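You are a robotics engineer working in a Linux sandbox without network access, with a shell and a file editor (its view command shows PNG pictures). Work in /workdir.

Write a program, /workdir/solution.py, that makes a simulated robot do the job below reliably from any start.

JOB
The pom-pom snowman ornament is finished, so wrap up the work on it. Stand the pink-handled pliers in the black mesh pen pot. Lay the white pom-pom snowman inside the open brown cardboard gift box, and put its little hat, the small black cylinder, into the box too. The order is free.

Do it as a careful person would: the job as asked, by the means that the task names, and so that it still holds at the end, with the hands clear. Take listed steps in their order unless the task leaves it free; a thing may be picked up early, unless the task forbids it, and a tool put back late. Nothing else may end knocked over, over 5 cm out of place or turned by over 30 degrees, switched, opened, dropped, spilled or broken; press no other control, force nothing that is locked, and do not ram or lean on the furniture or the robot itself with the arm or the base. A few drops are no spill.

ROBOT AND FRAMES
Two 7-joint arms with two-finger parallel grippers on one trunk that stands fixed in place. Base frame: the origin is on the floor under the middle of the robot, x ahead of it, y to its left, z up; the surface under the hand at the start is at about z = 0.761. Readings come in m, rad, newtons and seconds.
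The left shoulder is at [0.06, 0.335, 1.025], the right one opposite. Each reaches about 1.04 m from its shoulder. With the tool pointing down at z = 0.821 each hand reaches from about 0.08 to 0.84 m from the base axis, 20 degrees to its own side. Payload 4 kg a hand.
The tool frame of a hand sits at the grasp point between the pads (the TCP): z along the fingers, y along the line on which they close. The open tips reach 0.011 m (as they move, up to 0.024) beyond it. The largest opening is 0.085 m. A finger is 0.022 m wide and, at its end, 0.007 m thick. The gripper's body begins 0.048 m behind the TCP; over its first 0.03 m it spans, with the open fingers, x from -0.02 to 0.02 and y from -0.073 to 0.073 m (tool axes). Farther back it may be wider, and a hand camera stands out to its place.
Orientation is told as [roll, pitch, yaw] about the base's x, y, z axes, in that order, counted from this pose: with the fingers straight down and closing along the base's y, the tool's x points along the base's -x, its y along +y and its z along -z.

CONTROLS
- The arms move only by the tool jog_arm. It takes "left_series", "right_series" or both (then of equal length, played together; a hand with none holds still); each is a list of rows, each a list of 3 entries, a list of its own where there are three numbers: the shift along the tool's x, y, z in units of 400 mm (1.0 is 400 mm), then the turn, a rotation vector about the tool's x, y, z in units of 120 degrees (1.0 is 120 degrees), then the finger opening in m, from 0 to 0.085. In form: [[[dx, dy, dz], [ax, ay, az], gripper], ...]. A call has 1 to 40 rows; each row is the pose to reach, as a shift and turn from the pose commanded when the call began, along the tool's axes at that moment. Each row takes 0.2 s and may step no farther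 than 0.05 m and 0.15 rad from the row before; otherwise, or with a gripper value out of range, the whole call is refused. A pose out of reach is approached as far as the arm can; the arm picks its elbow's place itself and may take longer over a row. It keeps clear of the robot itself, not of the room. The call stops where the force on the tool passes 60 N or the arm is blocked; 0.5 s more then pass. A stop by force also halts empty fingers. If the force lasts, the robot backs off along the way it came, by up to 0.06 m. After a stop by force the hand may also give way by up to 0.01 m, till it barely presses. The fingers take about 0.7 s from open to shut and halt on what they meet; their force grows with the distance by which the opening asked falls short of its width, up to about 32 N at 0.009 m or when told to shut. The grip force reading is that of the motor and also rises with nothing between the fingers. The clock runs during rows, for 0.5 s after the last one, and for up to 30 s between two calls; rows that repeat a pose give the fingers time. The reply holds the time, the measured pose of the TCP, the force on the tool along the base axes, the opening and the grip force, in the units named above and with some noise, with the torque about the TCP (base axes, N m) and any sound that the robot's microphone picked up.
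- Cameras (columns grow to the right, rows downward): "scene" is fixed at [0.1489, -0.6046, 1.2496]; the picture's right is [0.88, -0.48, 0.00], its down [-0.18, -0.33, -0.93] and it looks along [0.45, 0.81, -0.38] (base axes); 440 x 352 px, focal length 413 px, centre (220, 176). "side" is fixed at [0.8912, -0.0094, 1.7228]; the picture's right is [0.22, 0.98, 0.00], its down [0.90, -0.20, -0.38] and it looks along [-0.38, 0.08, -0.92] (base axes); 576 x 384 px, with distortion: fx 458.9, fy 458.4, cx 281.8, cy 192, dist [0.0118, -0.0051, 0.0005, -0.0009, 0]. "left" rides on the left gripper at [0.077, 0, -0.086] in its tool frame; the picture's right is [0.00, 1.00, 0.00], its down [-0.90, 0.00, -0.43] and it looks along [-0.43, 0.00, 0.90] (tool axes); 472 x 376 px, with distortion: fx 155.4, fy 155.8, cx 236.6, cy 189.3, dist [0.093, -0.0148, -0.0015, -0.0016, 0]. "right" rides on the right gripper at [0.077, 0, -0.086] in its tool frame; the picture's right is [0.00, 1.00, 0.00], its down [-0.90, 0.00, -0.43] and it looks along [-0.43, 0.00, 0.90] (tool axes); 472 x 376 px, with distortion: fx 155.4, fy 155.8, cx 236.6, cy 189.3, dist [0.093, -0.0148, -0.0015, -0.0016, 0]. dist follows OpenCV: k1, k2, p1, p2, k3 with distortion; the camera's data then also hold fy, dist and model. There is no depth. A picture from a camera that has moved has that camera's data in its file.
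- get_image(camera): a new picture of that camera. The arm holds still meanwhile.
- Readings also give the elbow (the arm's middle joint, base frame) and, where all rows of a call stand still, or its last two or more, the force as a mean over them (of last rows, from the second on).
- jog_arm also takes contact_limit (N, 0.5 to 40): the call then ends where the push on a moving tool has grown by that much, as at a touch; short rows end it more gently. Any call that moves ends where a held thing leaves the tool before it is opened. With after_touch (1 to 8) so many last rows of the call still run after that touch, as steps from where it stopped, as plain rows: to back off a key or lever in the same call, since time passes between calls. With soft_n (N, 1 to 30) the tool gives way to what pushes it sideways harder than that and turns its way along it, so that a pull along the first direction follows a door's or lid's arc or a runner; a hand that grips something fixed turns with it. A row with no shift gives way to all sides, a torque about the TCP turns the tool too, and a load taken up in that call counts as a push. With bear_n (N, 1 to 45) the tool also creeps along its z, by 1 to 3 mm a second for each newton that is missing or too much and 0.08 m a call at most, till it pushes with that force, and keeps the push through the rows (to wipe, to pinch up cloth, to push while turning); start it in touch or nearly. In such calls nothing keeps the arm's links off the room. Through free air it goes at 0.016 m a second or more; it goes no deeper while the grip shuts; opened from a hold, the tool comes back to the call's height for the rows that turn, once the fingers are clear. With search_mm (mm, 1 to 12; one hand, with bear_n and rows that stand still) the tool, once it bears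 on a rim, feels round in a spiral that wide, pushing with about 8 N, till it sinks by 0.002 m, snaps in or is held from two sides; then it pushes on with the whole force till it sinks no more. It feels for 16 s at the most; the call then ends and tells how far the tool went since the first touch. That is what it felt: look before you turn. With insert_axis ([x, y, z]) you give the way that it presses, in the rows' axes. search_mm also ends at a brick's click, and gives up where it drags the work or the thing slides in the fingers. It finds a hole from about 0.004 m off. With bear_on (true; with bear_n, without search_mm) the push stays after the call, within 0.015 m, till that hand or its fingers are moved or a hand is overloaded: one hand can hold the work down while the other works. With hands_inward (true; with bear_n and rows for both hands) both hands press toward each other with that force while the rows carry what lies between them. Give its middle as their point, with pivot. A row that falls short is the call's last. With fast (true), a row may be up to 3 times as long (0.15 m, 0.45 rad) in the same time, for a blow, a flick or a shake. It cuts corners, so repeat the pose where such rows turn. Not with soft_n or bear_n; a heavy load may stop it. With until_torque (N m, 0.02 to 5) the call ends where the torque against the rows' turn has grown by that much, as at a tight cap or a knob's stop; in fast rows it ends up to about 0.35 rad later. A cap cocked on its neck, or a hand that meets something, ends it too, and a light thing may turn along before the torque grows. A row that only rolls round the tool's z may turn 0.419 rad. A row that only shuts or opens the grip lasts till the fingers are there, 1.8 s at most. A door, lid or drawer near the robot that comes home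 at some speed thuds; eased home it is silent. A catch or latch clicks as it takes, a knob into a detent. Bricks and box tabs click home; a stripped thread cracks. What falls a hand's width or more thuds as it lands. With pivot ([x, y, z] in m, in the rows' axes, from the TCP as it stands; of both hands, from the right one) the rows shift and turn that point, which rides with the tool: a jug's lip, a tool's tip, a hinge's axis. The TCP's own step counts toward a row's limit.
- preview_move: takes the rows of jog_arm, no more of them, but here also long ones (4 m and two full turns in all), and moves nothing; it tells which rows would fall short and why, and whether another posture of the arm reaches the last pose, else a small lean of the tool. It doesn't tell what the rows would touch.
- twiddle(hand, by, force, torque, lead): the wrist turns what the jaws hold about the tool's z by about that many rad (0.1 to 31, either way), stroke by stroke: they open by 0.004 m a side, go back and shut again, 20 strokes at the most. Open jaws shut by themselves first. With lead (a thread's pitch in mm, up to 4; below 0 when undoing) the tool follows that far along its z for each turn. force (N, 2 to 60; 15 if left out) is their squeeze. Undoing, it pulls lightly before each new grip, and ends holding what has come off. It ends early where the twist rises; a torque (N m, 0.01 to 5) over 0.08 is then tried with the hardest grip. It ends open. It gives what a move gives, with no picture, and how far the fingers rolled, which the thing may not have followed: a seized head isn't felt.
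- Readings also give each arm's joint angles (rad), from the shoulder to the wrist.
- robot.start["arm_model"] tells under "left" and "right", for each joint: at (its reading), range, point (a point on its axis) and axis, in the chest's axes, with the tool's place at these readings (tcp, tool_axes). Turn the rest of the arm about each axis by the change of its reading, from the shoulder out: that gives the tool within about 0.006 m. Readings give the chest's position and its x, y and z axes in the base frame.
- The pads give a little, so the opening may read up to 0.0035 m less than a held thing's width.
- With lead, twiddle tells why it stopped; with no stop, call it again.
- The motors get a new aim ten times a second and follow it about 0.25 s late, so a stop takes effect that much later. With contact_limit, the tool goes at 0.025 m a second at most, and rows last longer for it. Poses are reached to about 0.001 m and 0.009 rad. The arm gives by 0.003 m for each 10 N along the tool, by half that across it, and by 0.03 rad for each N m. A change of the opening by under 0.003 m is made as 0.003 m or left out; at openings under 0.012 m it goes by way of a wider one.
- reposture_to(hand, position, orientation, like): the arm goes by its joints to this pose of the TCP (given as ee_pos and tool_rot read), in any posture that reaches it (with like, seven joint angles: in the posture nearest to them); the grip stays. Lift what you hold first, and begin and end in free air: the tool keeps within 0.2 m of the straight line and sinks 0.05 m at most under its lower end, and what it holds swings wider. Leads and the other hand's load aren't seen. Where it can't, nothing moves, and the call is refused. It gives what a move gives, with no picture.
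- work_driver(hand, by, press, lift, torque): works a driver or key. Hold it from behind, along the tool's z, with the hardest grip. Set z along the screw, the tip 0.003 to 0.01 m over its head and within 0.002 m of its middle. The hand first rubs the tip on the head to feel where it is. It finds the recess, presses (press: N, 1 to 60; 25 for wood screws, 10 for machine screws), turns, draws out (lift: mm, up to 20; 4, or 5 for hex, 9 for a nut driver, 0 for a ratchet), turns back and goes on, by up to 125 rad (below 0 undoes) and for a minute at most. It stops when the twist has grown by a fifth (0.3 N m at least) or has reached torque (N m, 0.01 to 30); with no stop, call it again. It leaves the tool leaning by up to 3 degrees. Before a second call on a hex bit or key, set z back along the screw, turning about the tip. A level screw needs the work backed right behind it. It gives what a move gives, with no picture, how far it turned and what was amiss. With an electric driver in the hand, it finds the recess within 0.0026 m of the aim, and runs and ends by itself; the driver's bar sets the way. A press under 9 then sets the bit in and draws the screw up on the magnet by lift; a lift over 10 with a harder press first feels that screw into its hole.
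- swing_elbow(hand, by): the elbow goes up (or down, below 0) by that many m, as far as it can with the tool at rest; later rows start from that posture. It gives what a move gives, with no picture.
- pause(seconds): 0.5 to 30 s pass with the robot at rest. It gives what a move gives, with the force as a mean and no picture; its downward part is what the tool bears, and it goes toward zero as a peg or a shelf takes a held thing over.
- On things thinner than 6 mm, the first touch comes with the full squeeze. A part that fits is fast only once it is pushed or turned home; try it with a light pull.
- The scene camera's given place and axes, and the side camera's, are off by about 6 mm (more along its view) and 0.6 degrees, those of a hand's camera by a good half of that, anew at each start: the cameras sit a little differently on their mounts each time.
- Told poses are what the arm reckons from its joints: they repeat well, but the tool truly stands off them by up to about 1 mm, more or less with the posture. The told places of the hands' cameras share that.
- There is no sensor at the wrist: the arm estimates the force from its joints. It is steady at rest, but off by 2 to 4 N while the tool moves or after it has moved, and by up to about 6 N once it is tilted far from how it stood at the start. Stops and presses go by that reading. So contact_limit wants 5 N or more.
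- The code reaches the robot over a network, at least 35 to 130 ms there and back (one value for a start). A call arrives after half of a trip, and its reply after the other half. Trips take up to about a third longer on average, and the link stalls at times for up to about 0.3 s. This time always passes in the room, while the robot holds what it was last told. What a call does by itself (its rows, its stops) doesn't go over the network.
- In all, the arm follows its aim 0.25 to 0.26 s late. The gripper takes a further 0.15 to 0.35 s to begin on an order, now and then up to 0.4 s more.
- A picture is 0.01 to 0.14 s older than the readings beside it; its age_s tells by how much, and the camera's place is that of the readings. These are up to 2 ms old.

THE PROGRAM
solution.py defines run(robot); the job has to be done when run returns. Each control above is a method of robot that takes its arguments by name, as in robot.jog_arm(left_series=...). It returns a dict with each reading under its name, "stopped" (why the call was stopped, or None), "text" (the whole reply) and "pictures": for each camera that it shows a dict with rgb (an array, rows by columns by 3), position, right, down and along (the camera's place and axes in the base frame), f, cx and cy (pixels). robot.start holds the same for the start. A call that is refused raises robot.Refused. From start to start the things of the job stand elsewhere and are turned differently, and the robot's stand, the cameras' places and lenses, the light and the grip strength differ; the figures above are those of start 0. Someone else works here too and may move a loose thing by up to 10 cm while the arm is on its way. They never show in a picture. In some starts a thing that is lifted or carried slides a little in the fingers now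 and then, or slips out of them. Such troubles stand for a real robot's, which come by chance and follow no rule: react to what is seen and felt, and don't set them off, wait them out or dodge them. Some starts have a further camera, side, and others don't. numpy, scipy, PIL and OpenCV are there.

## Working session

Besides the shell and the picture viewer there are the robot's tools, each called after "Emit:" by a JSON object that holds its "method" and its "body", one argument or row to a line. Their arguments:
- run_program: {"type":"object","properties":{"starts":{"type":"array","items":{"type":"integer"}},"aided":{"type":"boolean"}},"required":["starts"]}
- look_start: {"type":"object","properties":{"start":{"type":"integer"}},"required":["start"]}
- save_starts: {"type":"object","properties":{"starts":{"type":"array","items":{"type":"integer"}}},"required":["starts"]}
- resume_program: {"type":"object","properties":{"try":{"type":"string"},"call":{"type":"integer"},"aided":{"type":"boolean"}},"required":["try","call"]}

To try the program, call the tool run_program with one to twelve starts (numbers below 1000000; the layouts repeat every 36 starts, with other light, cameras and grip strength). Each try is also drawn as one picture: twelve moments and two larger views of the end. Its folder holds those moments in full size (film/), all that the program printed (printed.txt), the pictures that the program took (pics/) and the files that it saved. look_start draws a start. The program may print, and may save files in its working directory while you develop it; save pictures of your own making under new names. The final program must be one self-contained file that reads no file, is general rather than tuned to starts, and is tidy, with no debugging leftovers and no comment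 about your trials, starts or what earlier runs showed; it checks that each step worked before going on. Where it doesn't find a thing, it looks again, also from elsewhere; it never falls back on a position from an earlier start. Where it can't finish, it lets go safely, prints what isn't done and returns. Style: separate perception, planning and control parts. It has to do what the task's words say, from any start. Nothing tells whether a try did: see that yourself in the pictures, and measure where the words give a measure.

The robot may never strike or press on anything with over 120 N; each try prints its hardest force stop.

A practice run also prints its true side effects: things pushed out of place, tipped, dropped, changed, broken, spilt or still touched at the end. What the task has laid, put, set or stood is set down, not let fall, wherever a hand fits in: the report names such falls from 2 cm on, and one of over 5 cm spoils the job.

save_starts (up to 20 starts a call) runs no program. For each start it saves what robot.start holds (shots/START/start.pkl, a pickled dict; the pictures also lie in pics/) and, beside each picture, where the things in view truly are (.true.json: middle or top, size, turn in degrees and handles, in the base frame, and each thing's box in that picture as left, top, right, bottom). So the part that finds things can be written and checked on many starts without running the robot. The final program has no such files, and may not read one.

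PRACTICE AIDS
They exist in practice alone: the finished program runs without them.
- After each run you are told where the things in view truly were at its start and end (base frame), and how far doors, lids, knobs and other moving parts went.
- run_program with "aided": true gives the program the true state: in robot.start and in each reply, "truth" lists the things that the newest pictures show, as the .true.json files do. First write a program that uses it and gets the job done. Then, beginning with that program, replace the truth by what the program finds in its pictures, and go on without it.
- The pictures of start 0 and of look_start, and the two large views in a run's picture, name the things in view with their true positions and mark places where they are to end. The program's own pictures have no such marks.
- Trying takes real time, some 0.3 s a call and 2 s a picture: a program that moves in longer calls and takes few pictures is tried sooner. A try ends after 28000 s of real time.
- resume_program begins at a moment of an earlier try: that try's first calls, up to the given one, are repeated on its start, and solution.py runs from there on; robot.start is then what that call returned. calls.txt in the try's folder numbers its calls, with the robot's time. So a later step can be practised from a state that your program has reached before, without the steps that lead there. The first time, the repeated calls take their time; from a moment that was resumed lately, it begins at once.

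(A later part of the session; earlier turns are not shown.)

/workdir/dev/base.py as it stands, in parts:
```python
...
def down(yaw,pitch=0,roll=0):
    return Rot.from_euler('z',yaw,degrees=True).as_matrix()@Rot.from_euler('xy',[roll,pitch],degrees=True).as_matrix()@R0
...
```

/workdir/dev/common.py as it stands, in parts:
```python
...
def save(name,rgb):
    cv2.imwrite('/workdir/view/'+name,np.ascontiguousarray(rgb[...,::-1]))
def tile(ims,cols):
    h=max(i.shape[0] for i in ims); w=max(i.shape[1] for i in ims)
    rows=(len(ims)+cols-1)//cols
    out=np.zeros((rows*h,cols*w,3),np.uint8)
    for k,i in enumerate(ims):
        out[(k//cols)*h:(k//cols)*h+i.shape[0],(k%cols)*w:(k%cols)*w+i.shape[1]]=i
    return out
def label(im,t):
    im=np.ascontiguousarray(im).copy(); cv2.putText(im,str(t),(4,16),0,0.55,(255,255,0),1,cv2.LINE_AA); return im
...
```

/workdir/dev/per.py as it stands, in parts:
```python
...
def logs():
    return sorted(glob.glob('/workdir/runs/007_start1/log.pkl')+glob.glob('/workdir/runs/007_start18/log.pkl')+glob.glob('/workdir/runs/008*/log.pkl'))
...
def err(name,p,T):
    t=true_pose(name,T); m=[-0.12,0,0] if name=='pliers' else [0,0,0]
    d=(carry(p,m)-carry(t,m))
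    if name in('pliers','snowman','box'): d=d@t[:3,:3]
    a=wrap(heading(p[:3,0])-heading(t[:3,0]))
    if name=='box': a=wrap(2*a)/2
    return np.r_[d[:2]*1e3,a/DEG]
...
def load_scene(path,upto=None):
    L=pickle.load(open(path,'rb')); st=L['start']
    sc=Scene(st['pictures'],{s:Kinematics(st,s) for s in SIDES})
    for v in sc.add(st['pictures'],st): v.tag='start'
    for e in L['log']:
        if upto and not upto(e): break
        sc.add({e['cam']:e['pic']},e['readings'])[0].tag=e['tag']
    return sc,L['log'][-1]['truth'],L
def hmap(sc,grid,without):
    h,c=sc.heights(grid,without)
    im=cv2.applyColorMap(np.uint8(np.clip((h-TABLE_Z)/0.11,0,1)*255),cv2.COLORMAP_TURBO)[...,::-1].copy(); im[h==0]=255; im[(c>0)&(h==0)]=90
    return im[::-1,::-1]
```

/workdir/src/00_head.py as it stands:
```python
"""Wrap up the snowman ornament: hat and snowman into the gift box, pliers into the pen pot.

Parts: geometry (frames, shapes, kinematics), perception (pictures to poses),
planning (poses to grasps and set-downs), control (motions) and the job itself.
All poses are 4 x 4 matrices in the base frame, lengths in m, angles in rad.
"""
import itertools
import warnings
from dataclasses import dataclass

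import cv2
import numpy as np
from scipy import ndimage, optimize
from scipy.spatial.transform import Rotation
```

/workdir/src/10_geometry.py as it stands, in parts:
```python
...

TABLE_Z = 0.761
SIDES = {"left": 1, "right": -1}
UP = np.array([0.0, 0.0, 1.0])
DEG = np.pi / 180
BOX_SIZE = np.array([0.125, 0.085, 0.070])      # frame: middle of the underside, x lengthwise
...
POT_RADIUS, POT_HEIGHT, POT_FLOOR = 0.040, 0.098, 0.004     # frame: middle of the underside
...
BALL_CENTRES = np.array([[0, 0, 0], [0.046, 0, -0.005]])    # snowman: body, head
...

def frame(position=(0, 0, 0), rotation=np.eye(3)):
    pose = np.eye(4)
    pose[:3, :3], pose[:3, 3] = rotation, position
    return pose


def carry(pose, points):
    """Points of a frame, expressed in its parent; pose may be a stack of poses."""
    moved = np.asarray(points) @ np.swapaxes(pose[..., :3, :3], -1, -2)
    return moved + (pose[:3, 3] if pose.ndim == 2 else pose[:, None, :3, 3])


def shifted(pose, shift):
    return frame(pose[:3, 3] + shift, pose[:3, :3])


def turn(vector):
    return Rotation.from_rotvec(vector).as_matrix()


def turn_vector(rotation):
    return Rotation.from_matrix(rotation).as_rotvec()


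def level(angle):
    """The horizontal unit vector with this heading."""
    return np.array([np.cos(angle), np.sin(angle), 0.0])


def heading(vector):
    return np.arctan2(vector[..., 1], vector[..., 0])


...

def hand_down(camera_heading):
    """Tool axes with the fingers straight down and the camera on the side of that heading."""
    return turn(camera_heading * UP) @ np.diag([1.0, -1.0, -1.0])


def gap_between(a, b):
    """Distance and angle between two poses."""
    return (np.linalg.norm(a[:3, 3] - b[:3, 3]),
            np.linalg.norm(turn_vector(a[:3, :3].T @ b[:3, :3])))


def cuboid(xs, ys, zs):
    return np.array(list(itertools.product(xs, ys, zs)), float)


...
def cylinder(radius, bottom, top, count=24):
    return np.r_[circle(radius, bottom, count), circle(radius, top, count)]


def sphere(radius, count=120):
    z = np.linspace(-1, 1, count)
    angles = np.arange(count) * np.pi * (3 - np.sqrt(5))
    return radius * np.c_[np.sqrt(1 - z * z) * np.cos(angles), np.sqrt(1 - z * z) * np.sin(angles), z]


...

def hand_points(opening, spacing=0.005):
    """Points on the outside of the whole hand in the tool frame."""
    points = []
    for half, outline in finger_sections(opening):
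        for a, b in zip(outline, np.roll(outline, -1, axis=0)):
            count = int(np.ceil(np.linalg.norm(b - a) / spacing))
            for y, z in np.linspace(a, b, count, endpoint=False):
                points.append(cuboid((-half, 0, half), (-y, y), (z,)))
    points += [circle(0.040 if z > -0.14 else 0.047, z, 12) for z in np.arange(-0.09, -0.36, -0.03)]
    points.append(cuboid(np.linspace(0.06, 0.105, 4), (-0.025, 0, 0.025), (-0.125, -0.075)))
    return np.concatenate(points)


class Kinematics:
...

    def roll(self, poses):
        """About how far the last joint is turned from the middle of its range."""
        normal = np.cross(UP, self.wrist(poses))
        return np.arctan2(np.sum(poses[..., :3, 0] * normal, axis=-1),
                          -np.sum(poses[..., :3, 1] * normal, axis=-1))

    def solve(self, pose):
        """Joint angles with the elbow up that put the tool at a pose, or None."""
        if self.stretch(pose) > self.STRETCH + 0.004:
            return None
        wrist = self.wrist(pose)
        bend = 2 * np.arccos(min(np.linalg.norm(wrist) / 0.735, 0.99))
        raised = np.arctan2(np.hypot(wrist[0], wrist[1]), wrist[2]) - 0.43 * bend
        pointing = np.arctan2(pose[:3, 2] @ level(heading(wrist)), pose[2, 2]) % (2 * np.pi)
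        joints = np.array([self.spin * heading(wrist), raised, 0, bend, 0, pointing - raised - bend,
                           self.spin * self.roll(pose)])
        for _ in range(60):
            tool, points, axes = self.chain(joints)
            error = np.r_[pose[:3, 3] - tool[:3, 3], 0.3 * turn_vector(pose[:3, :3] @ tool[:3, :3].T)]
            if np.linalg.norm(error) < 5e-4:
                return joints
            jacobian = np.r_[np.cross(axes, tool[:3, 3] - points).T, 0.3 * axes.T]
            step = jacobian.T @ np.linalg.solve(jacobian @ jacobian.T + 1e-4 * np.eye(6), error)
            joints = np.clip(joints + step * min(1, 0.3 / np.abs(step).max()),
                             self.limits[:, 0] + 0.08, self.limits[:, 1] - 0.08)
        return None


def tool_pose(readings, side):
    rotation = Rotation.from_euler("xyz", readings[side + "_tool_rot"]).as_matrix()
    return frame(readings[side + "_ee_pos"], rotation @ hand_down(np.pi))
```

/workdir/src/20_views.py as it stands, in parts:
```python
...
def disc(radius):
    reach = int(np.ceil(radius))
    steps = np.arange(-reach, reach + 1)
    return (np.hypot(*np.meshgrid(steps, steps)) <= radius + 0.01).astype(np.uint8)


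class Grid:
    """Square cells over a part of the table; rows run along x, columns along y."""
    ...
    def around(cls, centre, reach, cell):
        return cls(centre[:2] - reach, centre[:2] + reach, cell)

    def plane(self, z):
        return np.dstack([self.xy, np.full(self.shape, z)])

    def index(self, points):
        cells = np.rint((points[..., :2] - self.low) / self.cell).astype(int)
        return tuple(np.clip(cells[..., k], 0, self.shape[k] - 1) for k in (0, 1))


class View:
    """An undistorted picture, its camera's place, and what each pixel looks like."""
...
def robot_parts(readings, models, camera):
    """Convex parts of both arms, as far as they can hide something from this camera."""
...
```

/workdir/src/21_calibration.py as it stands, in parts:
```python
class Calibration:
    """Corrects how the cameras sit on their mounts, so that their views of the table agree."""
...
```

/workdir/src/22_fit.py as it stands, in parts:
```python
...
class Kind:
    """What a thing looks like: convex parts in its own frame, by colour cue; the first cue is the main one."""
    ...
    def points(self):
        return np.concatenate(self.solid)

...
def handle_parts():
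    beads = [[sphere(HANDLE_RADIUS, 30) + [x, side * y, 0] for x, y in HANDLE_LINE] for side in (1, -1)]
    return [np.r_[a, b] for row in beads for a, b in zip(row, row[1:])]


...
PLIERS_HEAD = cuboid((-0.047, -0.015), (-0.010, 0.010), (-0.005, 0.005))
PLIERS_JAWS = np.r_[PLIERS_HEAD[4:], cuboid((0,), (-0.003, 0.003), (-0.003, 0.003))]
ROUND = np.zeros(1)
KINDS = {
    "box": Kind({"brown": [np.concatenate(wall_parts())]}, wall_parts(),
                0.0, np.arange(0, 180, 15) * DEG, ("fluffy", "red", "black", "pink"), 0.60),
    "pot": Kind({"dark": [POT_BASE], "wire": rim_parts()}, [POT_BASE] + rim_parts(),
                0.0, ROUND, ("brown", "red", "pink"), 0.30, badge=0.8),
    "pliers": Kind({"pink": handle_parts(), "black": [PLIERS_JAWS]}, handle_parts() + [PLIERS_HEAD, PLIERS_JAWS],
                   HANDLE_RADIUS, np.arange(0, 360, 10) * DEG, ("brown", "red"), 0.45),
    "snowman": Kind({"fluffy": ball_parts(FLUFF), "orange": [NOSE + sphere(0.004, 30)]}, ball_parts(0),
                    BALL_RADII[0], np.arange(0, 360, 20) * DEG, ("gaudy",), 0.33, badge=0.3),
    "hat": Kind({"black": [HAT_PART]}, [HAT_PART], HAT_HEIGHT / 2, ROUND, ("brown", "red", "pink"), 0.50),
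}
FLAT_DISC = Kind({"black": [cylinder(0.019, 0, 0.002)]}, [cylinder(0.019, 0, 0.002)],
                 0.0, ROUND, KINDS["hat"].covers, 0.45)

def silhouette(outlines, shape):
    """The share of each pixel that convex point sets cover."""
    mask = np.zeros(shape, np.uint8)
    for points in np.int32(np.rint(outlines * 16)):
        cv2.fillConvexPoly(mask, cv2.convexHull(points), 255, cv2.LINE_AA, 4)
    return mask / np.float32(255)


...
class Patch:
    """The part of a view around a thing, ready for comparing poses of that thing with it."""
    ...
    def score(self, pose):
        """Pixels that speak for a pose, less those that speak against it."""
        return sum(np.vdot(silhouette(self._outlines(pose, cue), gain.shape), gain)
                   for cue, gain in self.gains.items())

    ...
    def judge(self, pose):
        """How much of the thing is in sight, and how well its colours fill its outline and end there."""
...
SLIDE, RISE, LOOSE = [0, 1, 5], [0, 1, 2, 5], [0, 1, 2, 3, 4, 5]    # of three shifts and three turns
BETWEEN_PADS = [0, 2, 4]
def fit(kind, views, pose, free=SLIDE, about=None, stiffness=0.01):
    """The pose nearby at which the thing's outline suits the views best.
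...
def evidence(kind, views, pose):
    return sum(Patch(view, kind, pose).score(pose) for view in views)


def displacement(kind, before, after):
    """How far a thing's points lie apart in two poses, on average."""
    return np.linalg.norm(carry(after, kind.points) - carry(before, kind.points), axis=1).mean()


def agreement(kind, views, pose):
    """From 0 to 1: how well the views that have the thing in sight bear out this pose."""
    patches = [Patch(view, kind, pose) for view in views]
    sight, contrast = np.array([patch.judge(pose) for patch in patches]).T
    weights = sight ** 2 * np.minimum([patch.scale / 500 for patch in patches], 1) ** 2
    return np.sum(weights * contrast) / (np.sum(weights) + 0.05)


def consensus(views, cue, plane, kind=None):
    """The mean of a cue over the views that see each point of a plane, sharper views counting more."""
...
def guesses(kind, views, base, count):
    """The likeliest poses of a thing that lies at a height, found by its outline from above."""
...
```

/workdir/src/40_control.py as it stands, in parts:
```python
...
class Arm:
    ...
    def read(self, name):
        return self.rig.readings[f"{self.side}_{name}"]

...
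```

```bash
cd /workdir && python - <<'EOF'
p='src/10_geometry.py'; s=open(p).read()
s=s.replace('''def frame(position=(0, 0, 0), rotation=np.eye(3)):
    pose = np.eye(4)
    pose[:3, :3], pose[:3, 3] = rotation, position
    return pose
''','''def frame(position=(0, 0, 0), rotation=np.eye(3)):
    """A pose, or a stack of poses."""
    pose = np.zeros(np.broadcast_shapes(np.shape(position)[:-1], rotation.shape[:-2]) + (4, 4))
    pose[..., :3, :3], pose[..., :3, 3], pose[..., 3, 3] = rotation, position, 1
    return pose
''').replace('''    return frame(pose[:3, 3] + shift, pose[:3, :3])
''','''    return frame(pose[..., :3, 3] + shift, pose[..., :3, :3])


def raised(pose, rise):
    return shifted(pose, np.multiply.outer(rise, UP))


def lowest(pose, points):
    """The height of the lowest of some points of a frame."""
    return (pose[..., 2, :3] @ points.T).min(axis=-1) + pose[..., 2, 3]
''').replace('''def turn_vector(rotation):''','''def yaw_pitch_roll(yaw, pitch, roll):
    return Rotation.from_euler("ZYX", np.stack(np.broadcast_arrays(yaw, pitch, roll), axis=-1)).as_matrix()


def turn_vector(rotation):''').replace('''def hand_down(camera_heading):
    """Tool axes with the fingers straight down and the camera on the side of that heading."""
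    return turn(camera_heading * UP) @ np.diag([1.0, -1.0, -1.0])
''','''def hand_down(camera_heading, pitch=0.0, roll=0.0):
    """Tool axes with the fingers down and the camera on the side of a heading; pitch swings them to that side."""
    return yaw_pitch_roll(camera_heading, -pitch, np.pi + roll)
''').replace('''    return np.array([np.cos(angle), np.sin(angle), 0.0])''','''    return np.stack([np.cos(angle), np.sin(angle), np.zeros_like(angle)], axis=-1)''').replace('''def cuboid(xs, ys, zs):
    return np.array(list(itertools.product(xs, ys, zs)), float)
''','''def combinations(*choices):
    return np.array(list(itertools.product(*choices)), float)


def cuboid(xs, ys, zs):
    return combinations(xs, ys, zs)
''').replace('''    def roll(self, poses):''','''    def within_reach(self, pose):
        """The pose, drawn in level toward the shoulder as far as the arm needs."""
        wrist = self.wrist(pose)
        excess = np.hypot(*wrist[:2]) - np.sqrt(max(self.STRETCH ** 2 - wrist[2] ** 2, 0))
        return shifted(pose, -max(excess, 0) * level(heading(wrist)))

    def roll(self, poses):''').replace("raised = np.arctan2(np.hypot(wrist[0]","slope = np.arctan2(np.hypot(wrist[0]").replace("heading(wrist), raised, 0, bend, 0, pointing - raised - bend","heading(wrist), slope, 0, bend, 0, pointing - slope - bend")
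s=s.replace('''TABLE_Z = 0.761
''','''TABLE_Z = 0.761
SAFE_Z = TABLE_Z + 0.120    # over everything that stands on the table
''').replace("def hand_points(opening, spacing=0.005):","@functools.cache\ndef hand_points(opening, spacing=0.005):")
open(p,'w').write(s)
p='src/00_head.py'; s=open(p).read()
s=s.replace("import itertools\nimport warnings\n","import functools\nimport itertools\n"); open(p,'w').write(s)

p='src/22_fit.py'; s=open(p).read()
s=s.replace('("brown", "red", "pink"), 0.30, badge=0.8)','("brown", "red", "pink"), 0.34, badge=0.8)').replace('("brown", "red"), 0.45),','("brown", "red"), 0.50),').replace('("gaudy",), 0.33, badge=0.3)','("gaudy",), 0.36, badge=0.3)')
old=s[s.index('FLAT_DISC = '):s.index('def silhouette')]
s=s.replace(old,'''LOOKALIKES = {
    "hat": Kind({"black": [FLAT_DISC]}, [FLAT_DISC], 0.0, ROUND, KINDS["hat"].covers, 0.45),
    "snowman": Kind({"fluffy": [YARN_BALL]}, [YARN_BALL], YARN_RADIUS, ROUND, KINDS["snowman"].covers, 0.30),
}
UPPER_HANDLES = [part for part in handle_parts() if part[:, 0].mean() < -0.09]
STANDING_PLIERS = Kind({"pink": UPPER_HANDLES}, UPPER_HANDLES, 0.0, KINDS["pliers"].headings, ("red",), 0.40)
CONTAINERS = {"hat": "box", "snowman": "box", "pliers": "pot"}


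''').replace("ROUND = np.zeros(1)\n","FLAT_DISC = cylinder(0.019, 0, 0.002)\nYARN_RADIUS = 0.046\nYARN_BALL = sphere(YARN_RADIUS)\nROUND = np.zeros(1)\n")
open(p,'w').write(s)
EOF
cat > src/23_scene.py <<'EOF'


def standing_poses(pot):
    """Ways in which the pliers can stand in the pot, jaws down."""
    toward, slant, spin = combinations(np.arange(0, 360, 30), (12, 26), (-30, 0, 30)).T * DEG
    tips = pot[:3, 3] + POT_FLOOR * UP - 0.11 * (slant - 12 * DEG)[:, None] * level(toward)
    return frame(tips, yaw_pitch_roll(toward, np.pi / 2 + slant, spin))


def is_inside(name, pose, container):
    """Whether a thing in this pose is where the job wants it."""
    local = np.linalg.inv(container) @ pose
    if name == "pliers":
        waist = carry(local, [-0.09, 0, 0])
        return np.hypot(*waist[:2]) < POT_RADIUS and waist[2] < POT_HEIGHT + 0.015 and local[2, 0] < -0.7
    centres = carry(local, BALL_CENTRES if name == "snowman" else np.zeros((1, 3)))
    return bool((np.abs(centres) < BOX_SIZE * [0.5, 0.5, 0.9]).all())


@dataclass
class Load:
    """The thing in a hand."""
    name: str
    side: str
    in_hand: np.ndarray     # its pose in the tool frame
    seen: bool = True       # whether the hand's camera last showed it there


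class Scene:
    """All that has been seen so far, and where the things of the job are believed to be."""

    MEMORY = 16         # views that a search draws on
    MOVED = 0.008       # a smaller shift is put down to the cameras

    def __init__(self, cameras, models):
        self.models, self.calibration = models, Calibration(cameras)
        self.tints = {name: [] for name in cameras}
        self.views, self.poses, self.load = [], {}, None
        self.since = dict.fromkeys(KINDS, 0)    # first view taken after each thing last moved
        self.hints = {name: [] for name in KINDS}

    def add(self, pictures, readings):
        """Takes in pictures of one moment; gives their views."""
        views = [View(name, picture, self.calibration.mounts, robot_parts(readings, self.models, name),
                      self.tints[name]) for name, picture in pictures.items()]
        if self.load:
            self._follow_load(views, tool_pose(readings, self.load.side))
        for view in views:
            self.calibration.add(view)
        self.calibration.solve()
        self.views += views
        return views

    def _follow_load(self, views, tool):
        """Sees how the load sits between the pads, then blanks it out of the views."""
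        load, kind = self.load, KINDS[self.load.name]
        if any(view.name == load.side for view in views):
            pose = fit(kind, views, tool @ load.in_hand, BETWEEN_PADS, tool, stiffness=1.0)
            load.seen = agreement(kind, views, pose) > 0.5 * kind.enough
            if load.seen:
                load.in_hand = np.linalg.inv(tool) @ pose
        for view in views:
            parts = [carry(tool @ load.in_hand, part) for parts in kind.layers.values() for part in parts]
            view.clear &= cv2.dilate(view.mask(parts), disc(5)) == 0

    def forget(self, name, hints=(), keep=0):
        """A thing has moved, perhaps to one of some poses; only the last few views may still show it."""
        self.poses.pop(name, None)
        self.since[name], self.hints[name] = len(self.views) - keep, list(hints)

    def views_of(self, name):
        return self.views[self.since[name]:][-self.MEMORY:]

    def is_stowed(self, name):
        container = CONTAINERS.get(name)
        return (name in self.poses and container in self.poses
                and is_inside(name, self.poses[name], self.poses[container]))

    def _is_other_thing(self, name, pose, views):
        """Whether a find is better explained by something else that looks alike."""
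        if name not in LOOKALIKES:
            return False
        middle = carry(pose, KINDS[name].middle)
        if "pot" in self.poses and np.linalg.norm((middle - self.poses["pot"][:3, 3])[:2]) < POT_RADIUS + 0.005:
            return True
        if "pliers" in self.poses and np.linalg.norm(middle - carry(self.poses["pliers"], [-0.008, 0, 0])) < 0.015:
            return True
        other = LOOKALIKES[name]
        rival = fit(other, views, frame([*middle[:2], TABLE_Z + other.rest]))
        return (np.linalg.norm((rival[:3, 3] - middle)[:2]) < other.points[:, 0].max()
                and evidence(other, views, rival) > evidence(KINDS[name], views, pose))

    def _settle(self, name, views, pose):
        """Lets a find rise, and the pliers tilt, where the views clearly ask for that."""
        kind = KINDS[name]
        if name not in CONTAINERS or len({tuple(view.told_pose[:3, 3].round(2)) for view in views}) < 2:
            return pose
        loose = fit(kind, views, pose, LOOSE if name == "pliers" else RISE)
        rise = (carry(loose, kind.points)[:, 2] - carry(pose, kind.points)[:, 2]).max()
        return loose if rise > (0.004 if name == "pliers" else 0.008) else pose

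    def _candidates(self, name, views):
        """Groups of poses to try, the likeliest group first."""
        kind = KINDS[name]
        yield [fit(kind, views, hint) for hint in self.hints[name]]
        yield [fit(kind, views, guess) for guess in guesses(kind, views, TABLE_Z, 5)]
        if name in CONTAINERS:
            yield [fit(kind, views, guess, RISE if name == "hat" else LOOSE)
                   for rise in (0.012, 0.030, 0.050, 0.070) for guess in guesses(kind, views, TABLE_Z + rise, 2)]

    def _find_standing_pliers(self, views):
        if "pot" not in self.poses:
            return None
        poses = standing_poses(self.poses["pot"])
        patches = [Patch(view, STANDING_PLIERS, pose) for view in views[-6:] for pose in poses[::24]]
        best = max(poses, key=lambda pose: sum(patch.score(pose) for patch in patches))
        pose = fit(STANDING_PLIERS, views, best, LOOSE, stiffness=0.1)
        found = agreement(STANDING_PLIERS, views, pose) > STANDING_PLIERS.enough
        return pose if found and is_inside("pliers", pose, self.poses["pot"]) else None

    def search(self, name):
        """Looks for a thing in the views taken since it last moved; tells whether it was found."""
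        kind, views = KINDS[name], self.views_of(name)
        if not views:
            return False
        if name == "pliers" and (standing := self._find_standing_pliers(views)) is not None:
            self.poses[name] = standing
            return True
        anchor = self.poses.get("box")
        for group in self._candidates(name, views):
            finds = []
            for pose in group:
                remoteness = 0 if anchor is None else max(gap_between(anchor, pose)[0] - 0.33, 0)
                merit = agreement(kind, views, pose) - 0.6 * remoteness
                if merit > kind.enough and not self._is_other_thing(name, pose, views):
                    finds.append((merit, pose))
            if finds:
                self.poses[name] = self._settle(name, views, max(finds, key=lambda find: find[0])[1])
                return True
        return False

    def sight(self, name, views):
        """The largest share of a thing's place that any of the views shows in some detail."""
        pose = self.poses[name]
        patches = [Patch(view, KINDS[name], pose) for view in views]
        return max(patch.judge(pose)[0] * (patch.scale > 250) for patch in patches)

    def confirm(self, name, views):
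        """Whether new views show a thing where it was; if so, they sharpen its pose."""
        kind, before = KINDS[name], self.poses[name]
        now = fit(kind, views, before)
        if displacement(kind, before, now) > self.MOVED or agreement(kind, views, now) < 0.6 * kind.enough:
            return False
        self.poses[name] = fit(kind, self.views_of(name)[-8:], now)
        return True

    def review(self, views):
        """Checks the known things against new views; gives the names of those that are no longer where they were."""
        moved = []
        for name in [name for name in self.poses if not self.is_stowed(name)]:
            if self.sight(name, views) < 0.45 or self.confirm(name, views):
                continue
            before, since = self.poses[name], self.since[name]
            contents = [thing for thing, container in CONTAINERS.items()
                        if container == name and self.is_stowed(thing)]
            self.forget(name, keep=len(views))
            if self.search(name) and displacement(KINDS[name], before, self._like(name, before)) < self.MOVED:
                self.poses[name], self.since[name] = before, since
                continue
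            moved.append(name)
            for thing in contents:
                self.forget(thing, keep=len(views))
        return moved

    def _like(self, name, earlier):
        """The thing's pose; the box, whose two ends are alike, is given the way round that it was earlier."""
        pose = self.poses[name]
        if name == "box" and pose[:3, 0] @ earlier[:3, 0] < 0:
            return pose @ frame(rotation=turn(np.pi * UP))
        return pose

    def heights(self, grid, without):
        """How high things stand over each cell (0 where nothing does), and where thin clutter lies."""
        views = self.views[-self.MEMORY:]
        heights, known = np.zeros(grid.shape, np.float32), np.zeros(grid.shape, np.uint8)
        for name, pose in self.poses.items():
            kind = KINDS[name]
            known |= footprint(grid, carry(pose, np.r_[PLIERS_HEAD, PLIERS_JAWS] if name == "pliers" else kind.points))
            for part in [] if name in without else kind.solid:
                stamp(heights, grid, carry(pose, part))

        def hull(cue, rise, least, thickness=0.0):
            filled = np.uint8(consensus(views, cue, grid.plane(TABLE_Z + rise)) > least)
            return cv2.morphologyEx(filled, cv2.MORPH_OPEN, disc(thickness / 2 / grid.cell))

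        def widened(cells, distance):
            return cv2.dilate(cells, disc(distance / grid.cell))

        for rise in np.arange(0.024, 0.11, 0.012):
            np.maximum(heights, hull("red", rise, 0.7, 0.006) * (TABLE_Z + rise + 0.006), out=heights)
        yarn = hull("fluffy", YARN_RADIUS, 0.4, 0.05) & (widened(known, 0.004) == 0)
        yarn = cv2.morphologyEx(yarn, cv2.MORPH_OPEN, disc(0.025 / grid.cell))
        np.maximum(heights, widened(yarn, 0.006) * (TABLE_Z + 2 * YARN_RADIUS), out=heights)
        beyond_table = widened(hull("clutter", 0.0, 0.5, 0.10), 0.02)
        box_shadow = hull("brown", 0.006, 0.3) & widened(known, 0.04)
        open_table = (widened(known | box_shadow, 0.005) | beyond_table) == 0
        lumps = hull("clutter", 0.010, 0.75, 0.016) & open_table
        np.maximum(heights, lumps * (TABLE_Z + 0.018), out=heights)
        return heights, hull("clutter", 0.003, 0.5) & open_table


def footprint(grid, points):
    cells = (points[:, 1::-1] - grid.low[::-1]) / grid.cell
    mask = np.zeros(grid.shape, np.uint8)
    return cv2.fillConvexPoly(mask, cv2.convexHull(np.int32(np.rint(cells))), 1)


def stamp(heights, grid, part):
    """Raises a height map to the top of a convex part."""
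    levels = np.linspace(part[:, 2].mean(), part[:, 2].max(), 6)
    for low, high in zip(np.r_[0, levels[1:]], levels[1:]):
        np.maximum(heights, footprint(grid, part[part[:, 2] >= low]) * np.float32(high), out=heights)


EOF
cat > dev/t2.py <<'EOF'
exec(open('/workdir/dev/per.py').read())
from multiprocessing import Pool
cv2.setNumThreads(1)
def one(path):
    sc,T,L=load_scene(path,lambda e:e['tag']=='survey'); t=time.time()
    f=[n for n in KINDS if not sc.search(n)]; t1=time.time()
    e={n:err(n,p,T)[:2].round(0).tolist()+[round((p[2,3]-TABLE_Z-KINDS[n].rest)*1e3),round(np.arccos(min(1,p[2,2]))/DEG)] for n,p in sc.poses.items()}
    g=Grid.around(sc.poses['box'][:3,3]+[-0.03,0.02,0],0.30,0.002)
    im=hmap(sc,g,()); print(path[14:26],f,e,'%.1f %.1f'%(t1-t,time.time()-t1))
    return label(im,path[23:26])
save('a.png',tile(Pool(2).map(one,logs()),4))
EOF
python dev/t2.py
```

```text
007_start1/l [] {'box': [2.0, -0.0, 0, 0], 'pot': [-3.0, -2.0, 0, 0], 'pliers': [-1.0, 1.0, 0, 5], 'snowman': [2.0, -0.0, 0, 0], 'hat': [-1.0, 1.0, 0, 0]} 4.0 0.9
007_start18/ [] {'box': [1.0, -1.0, 0, 0], 'pot': [-0.0, -2.0, 0, 0], 'pliers': [-1.0, 4.0, 0, 0], 'snowman': [1.0, -1.0, 0, 0], 'hat': [0.0, 1.0, 0, 0]} 3.8 0.8
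008_start40/ [] {'box': [0.0, 1.0, 0, 0], 'pot': [-2.0, -1.0, 0, 0], 'pliers': [1.0, -0.0, 0, 0], 'snowman': [-1.0, -2.0, 0, 0], 'hat': [0.0, -1.0, 0, 0]} 3.9 0.8
008_start46/ [] {'box': [-0.0, 0.0, 0, 0], 'pot': [-1.0, 1.0, 0, 0], 'pliers': [-0.0, 1.0, 0, 0], 'snowman': [-0.0, -1.0, 0, 0], 'hat': [-0.0, 1.0, 0, 0]} 4.0 0.8
008_start62/ [] {'box': [-1.0, 1.0, 0, 0], 'pot': [-1.0, -1.0, 0, 0], 'pliers': [0.0, 1.0, 0, 0], 'snowman': [2.0, 0.0, 0, 0], 'hat': [3.0, 2.0, 0, 0]} 4.1 0.9
008_start70/ [] {'box': [1.0, -1.0, 0, 0], 'pot': [-0.0, 1.0, 0, 0], 'pliers': [-1.0, -2.0, 0, 0], 'snowman': [3.0, 0.0, 0, 0], 'hat': [0.0, 2.0, 0, 0]} 3.9 0.9
```

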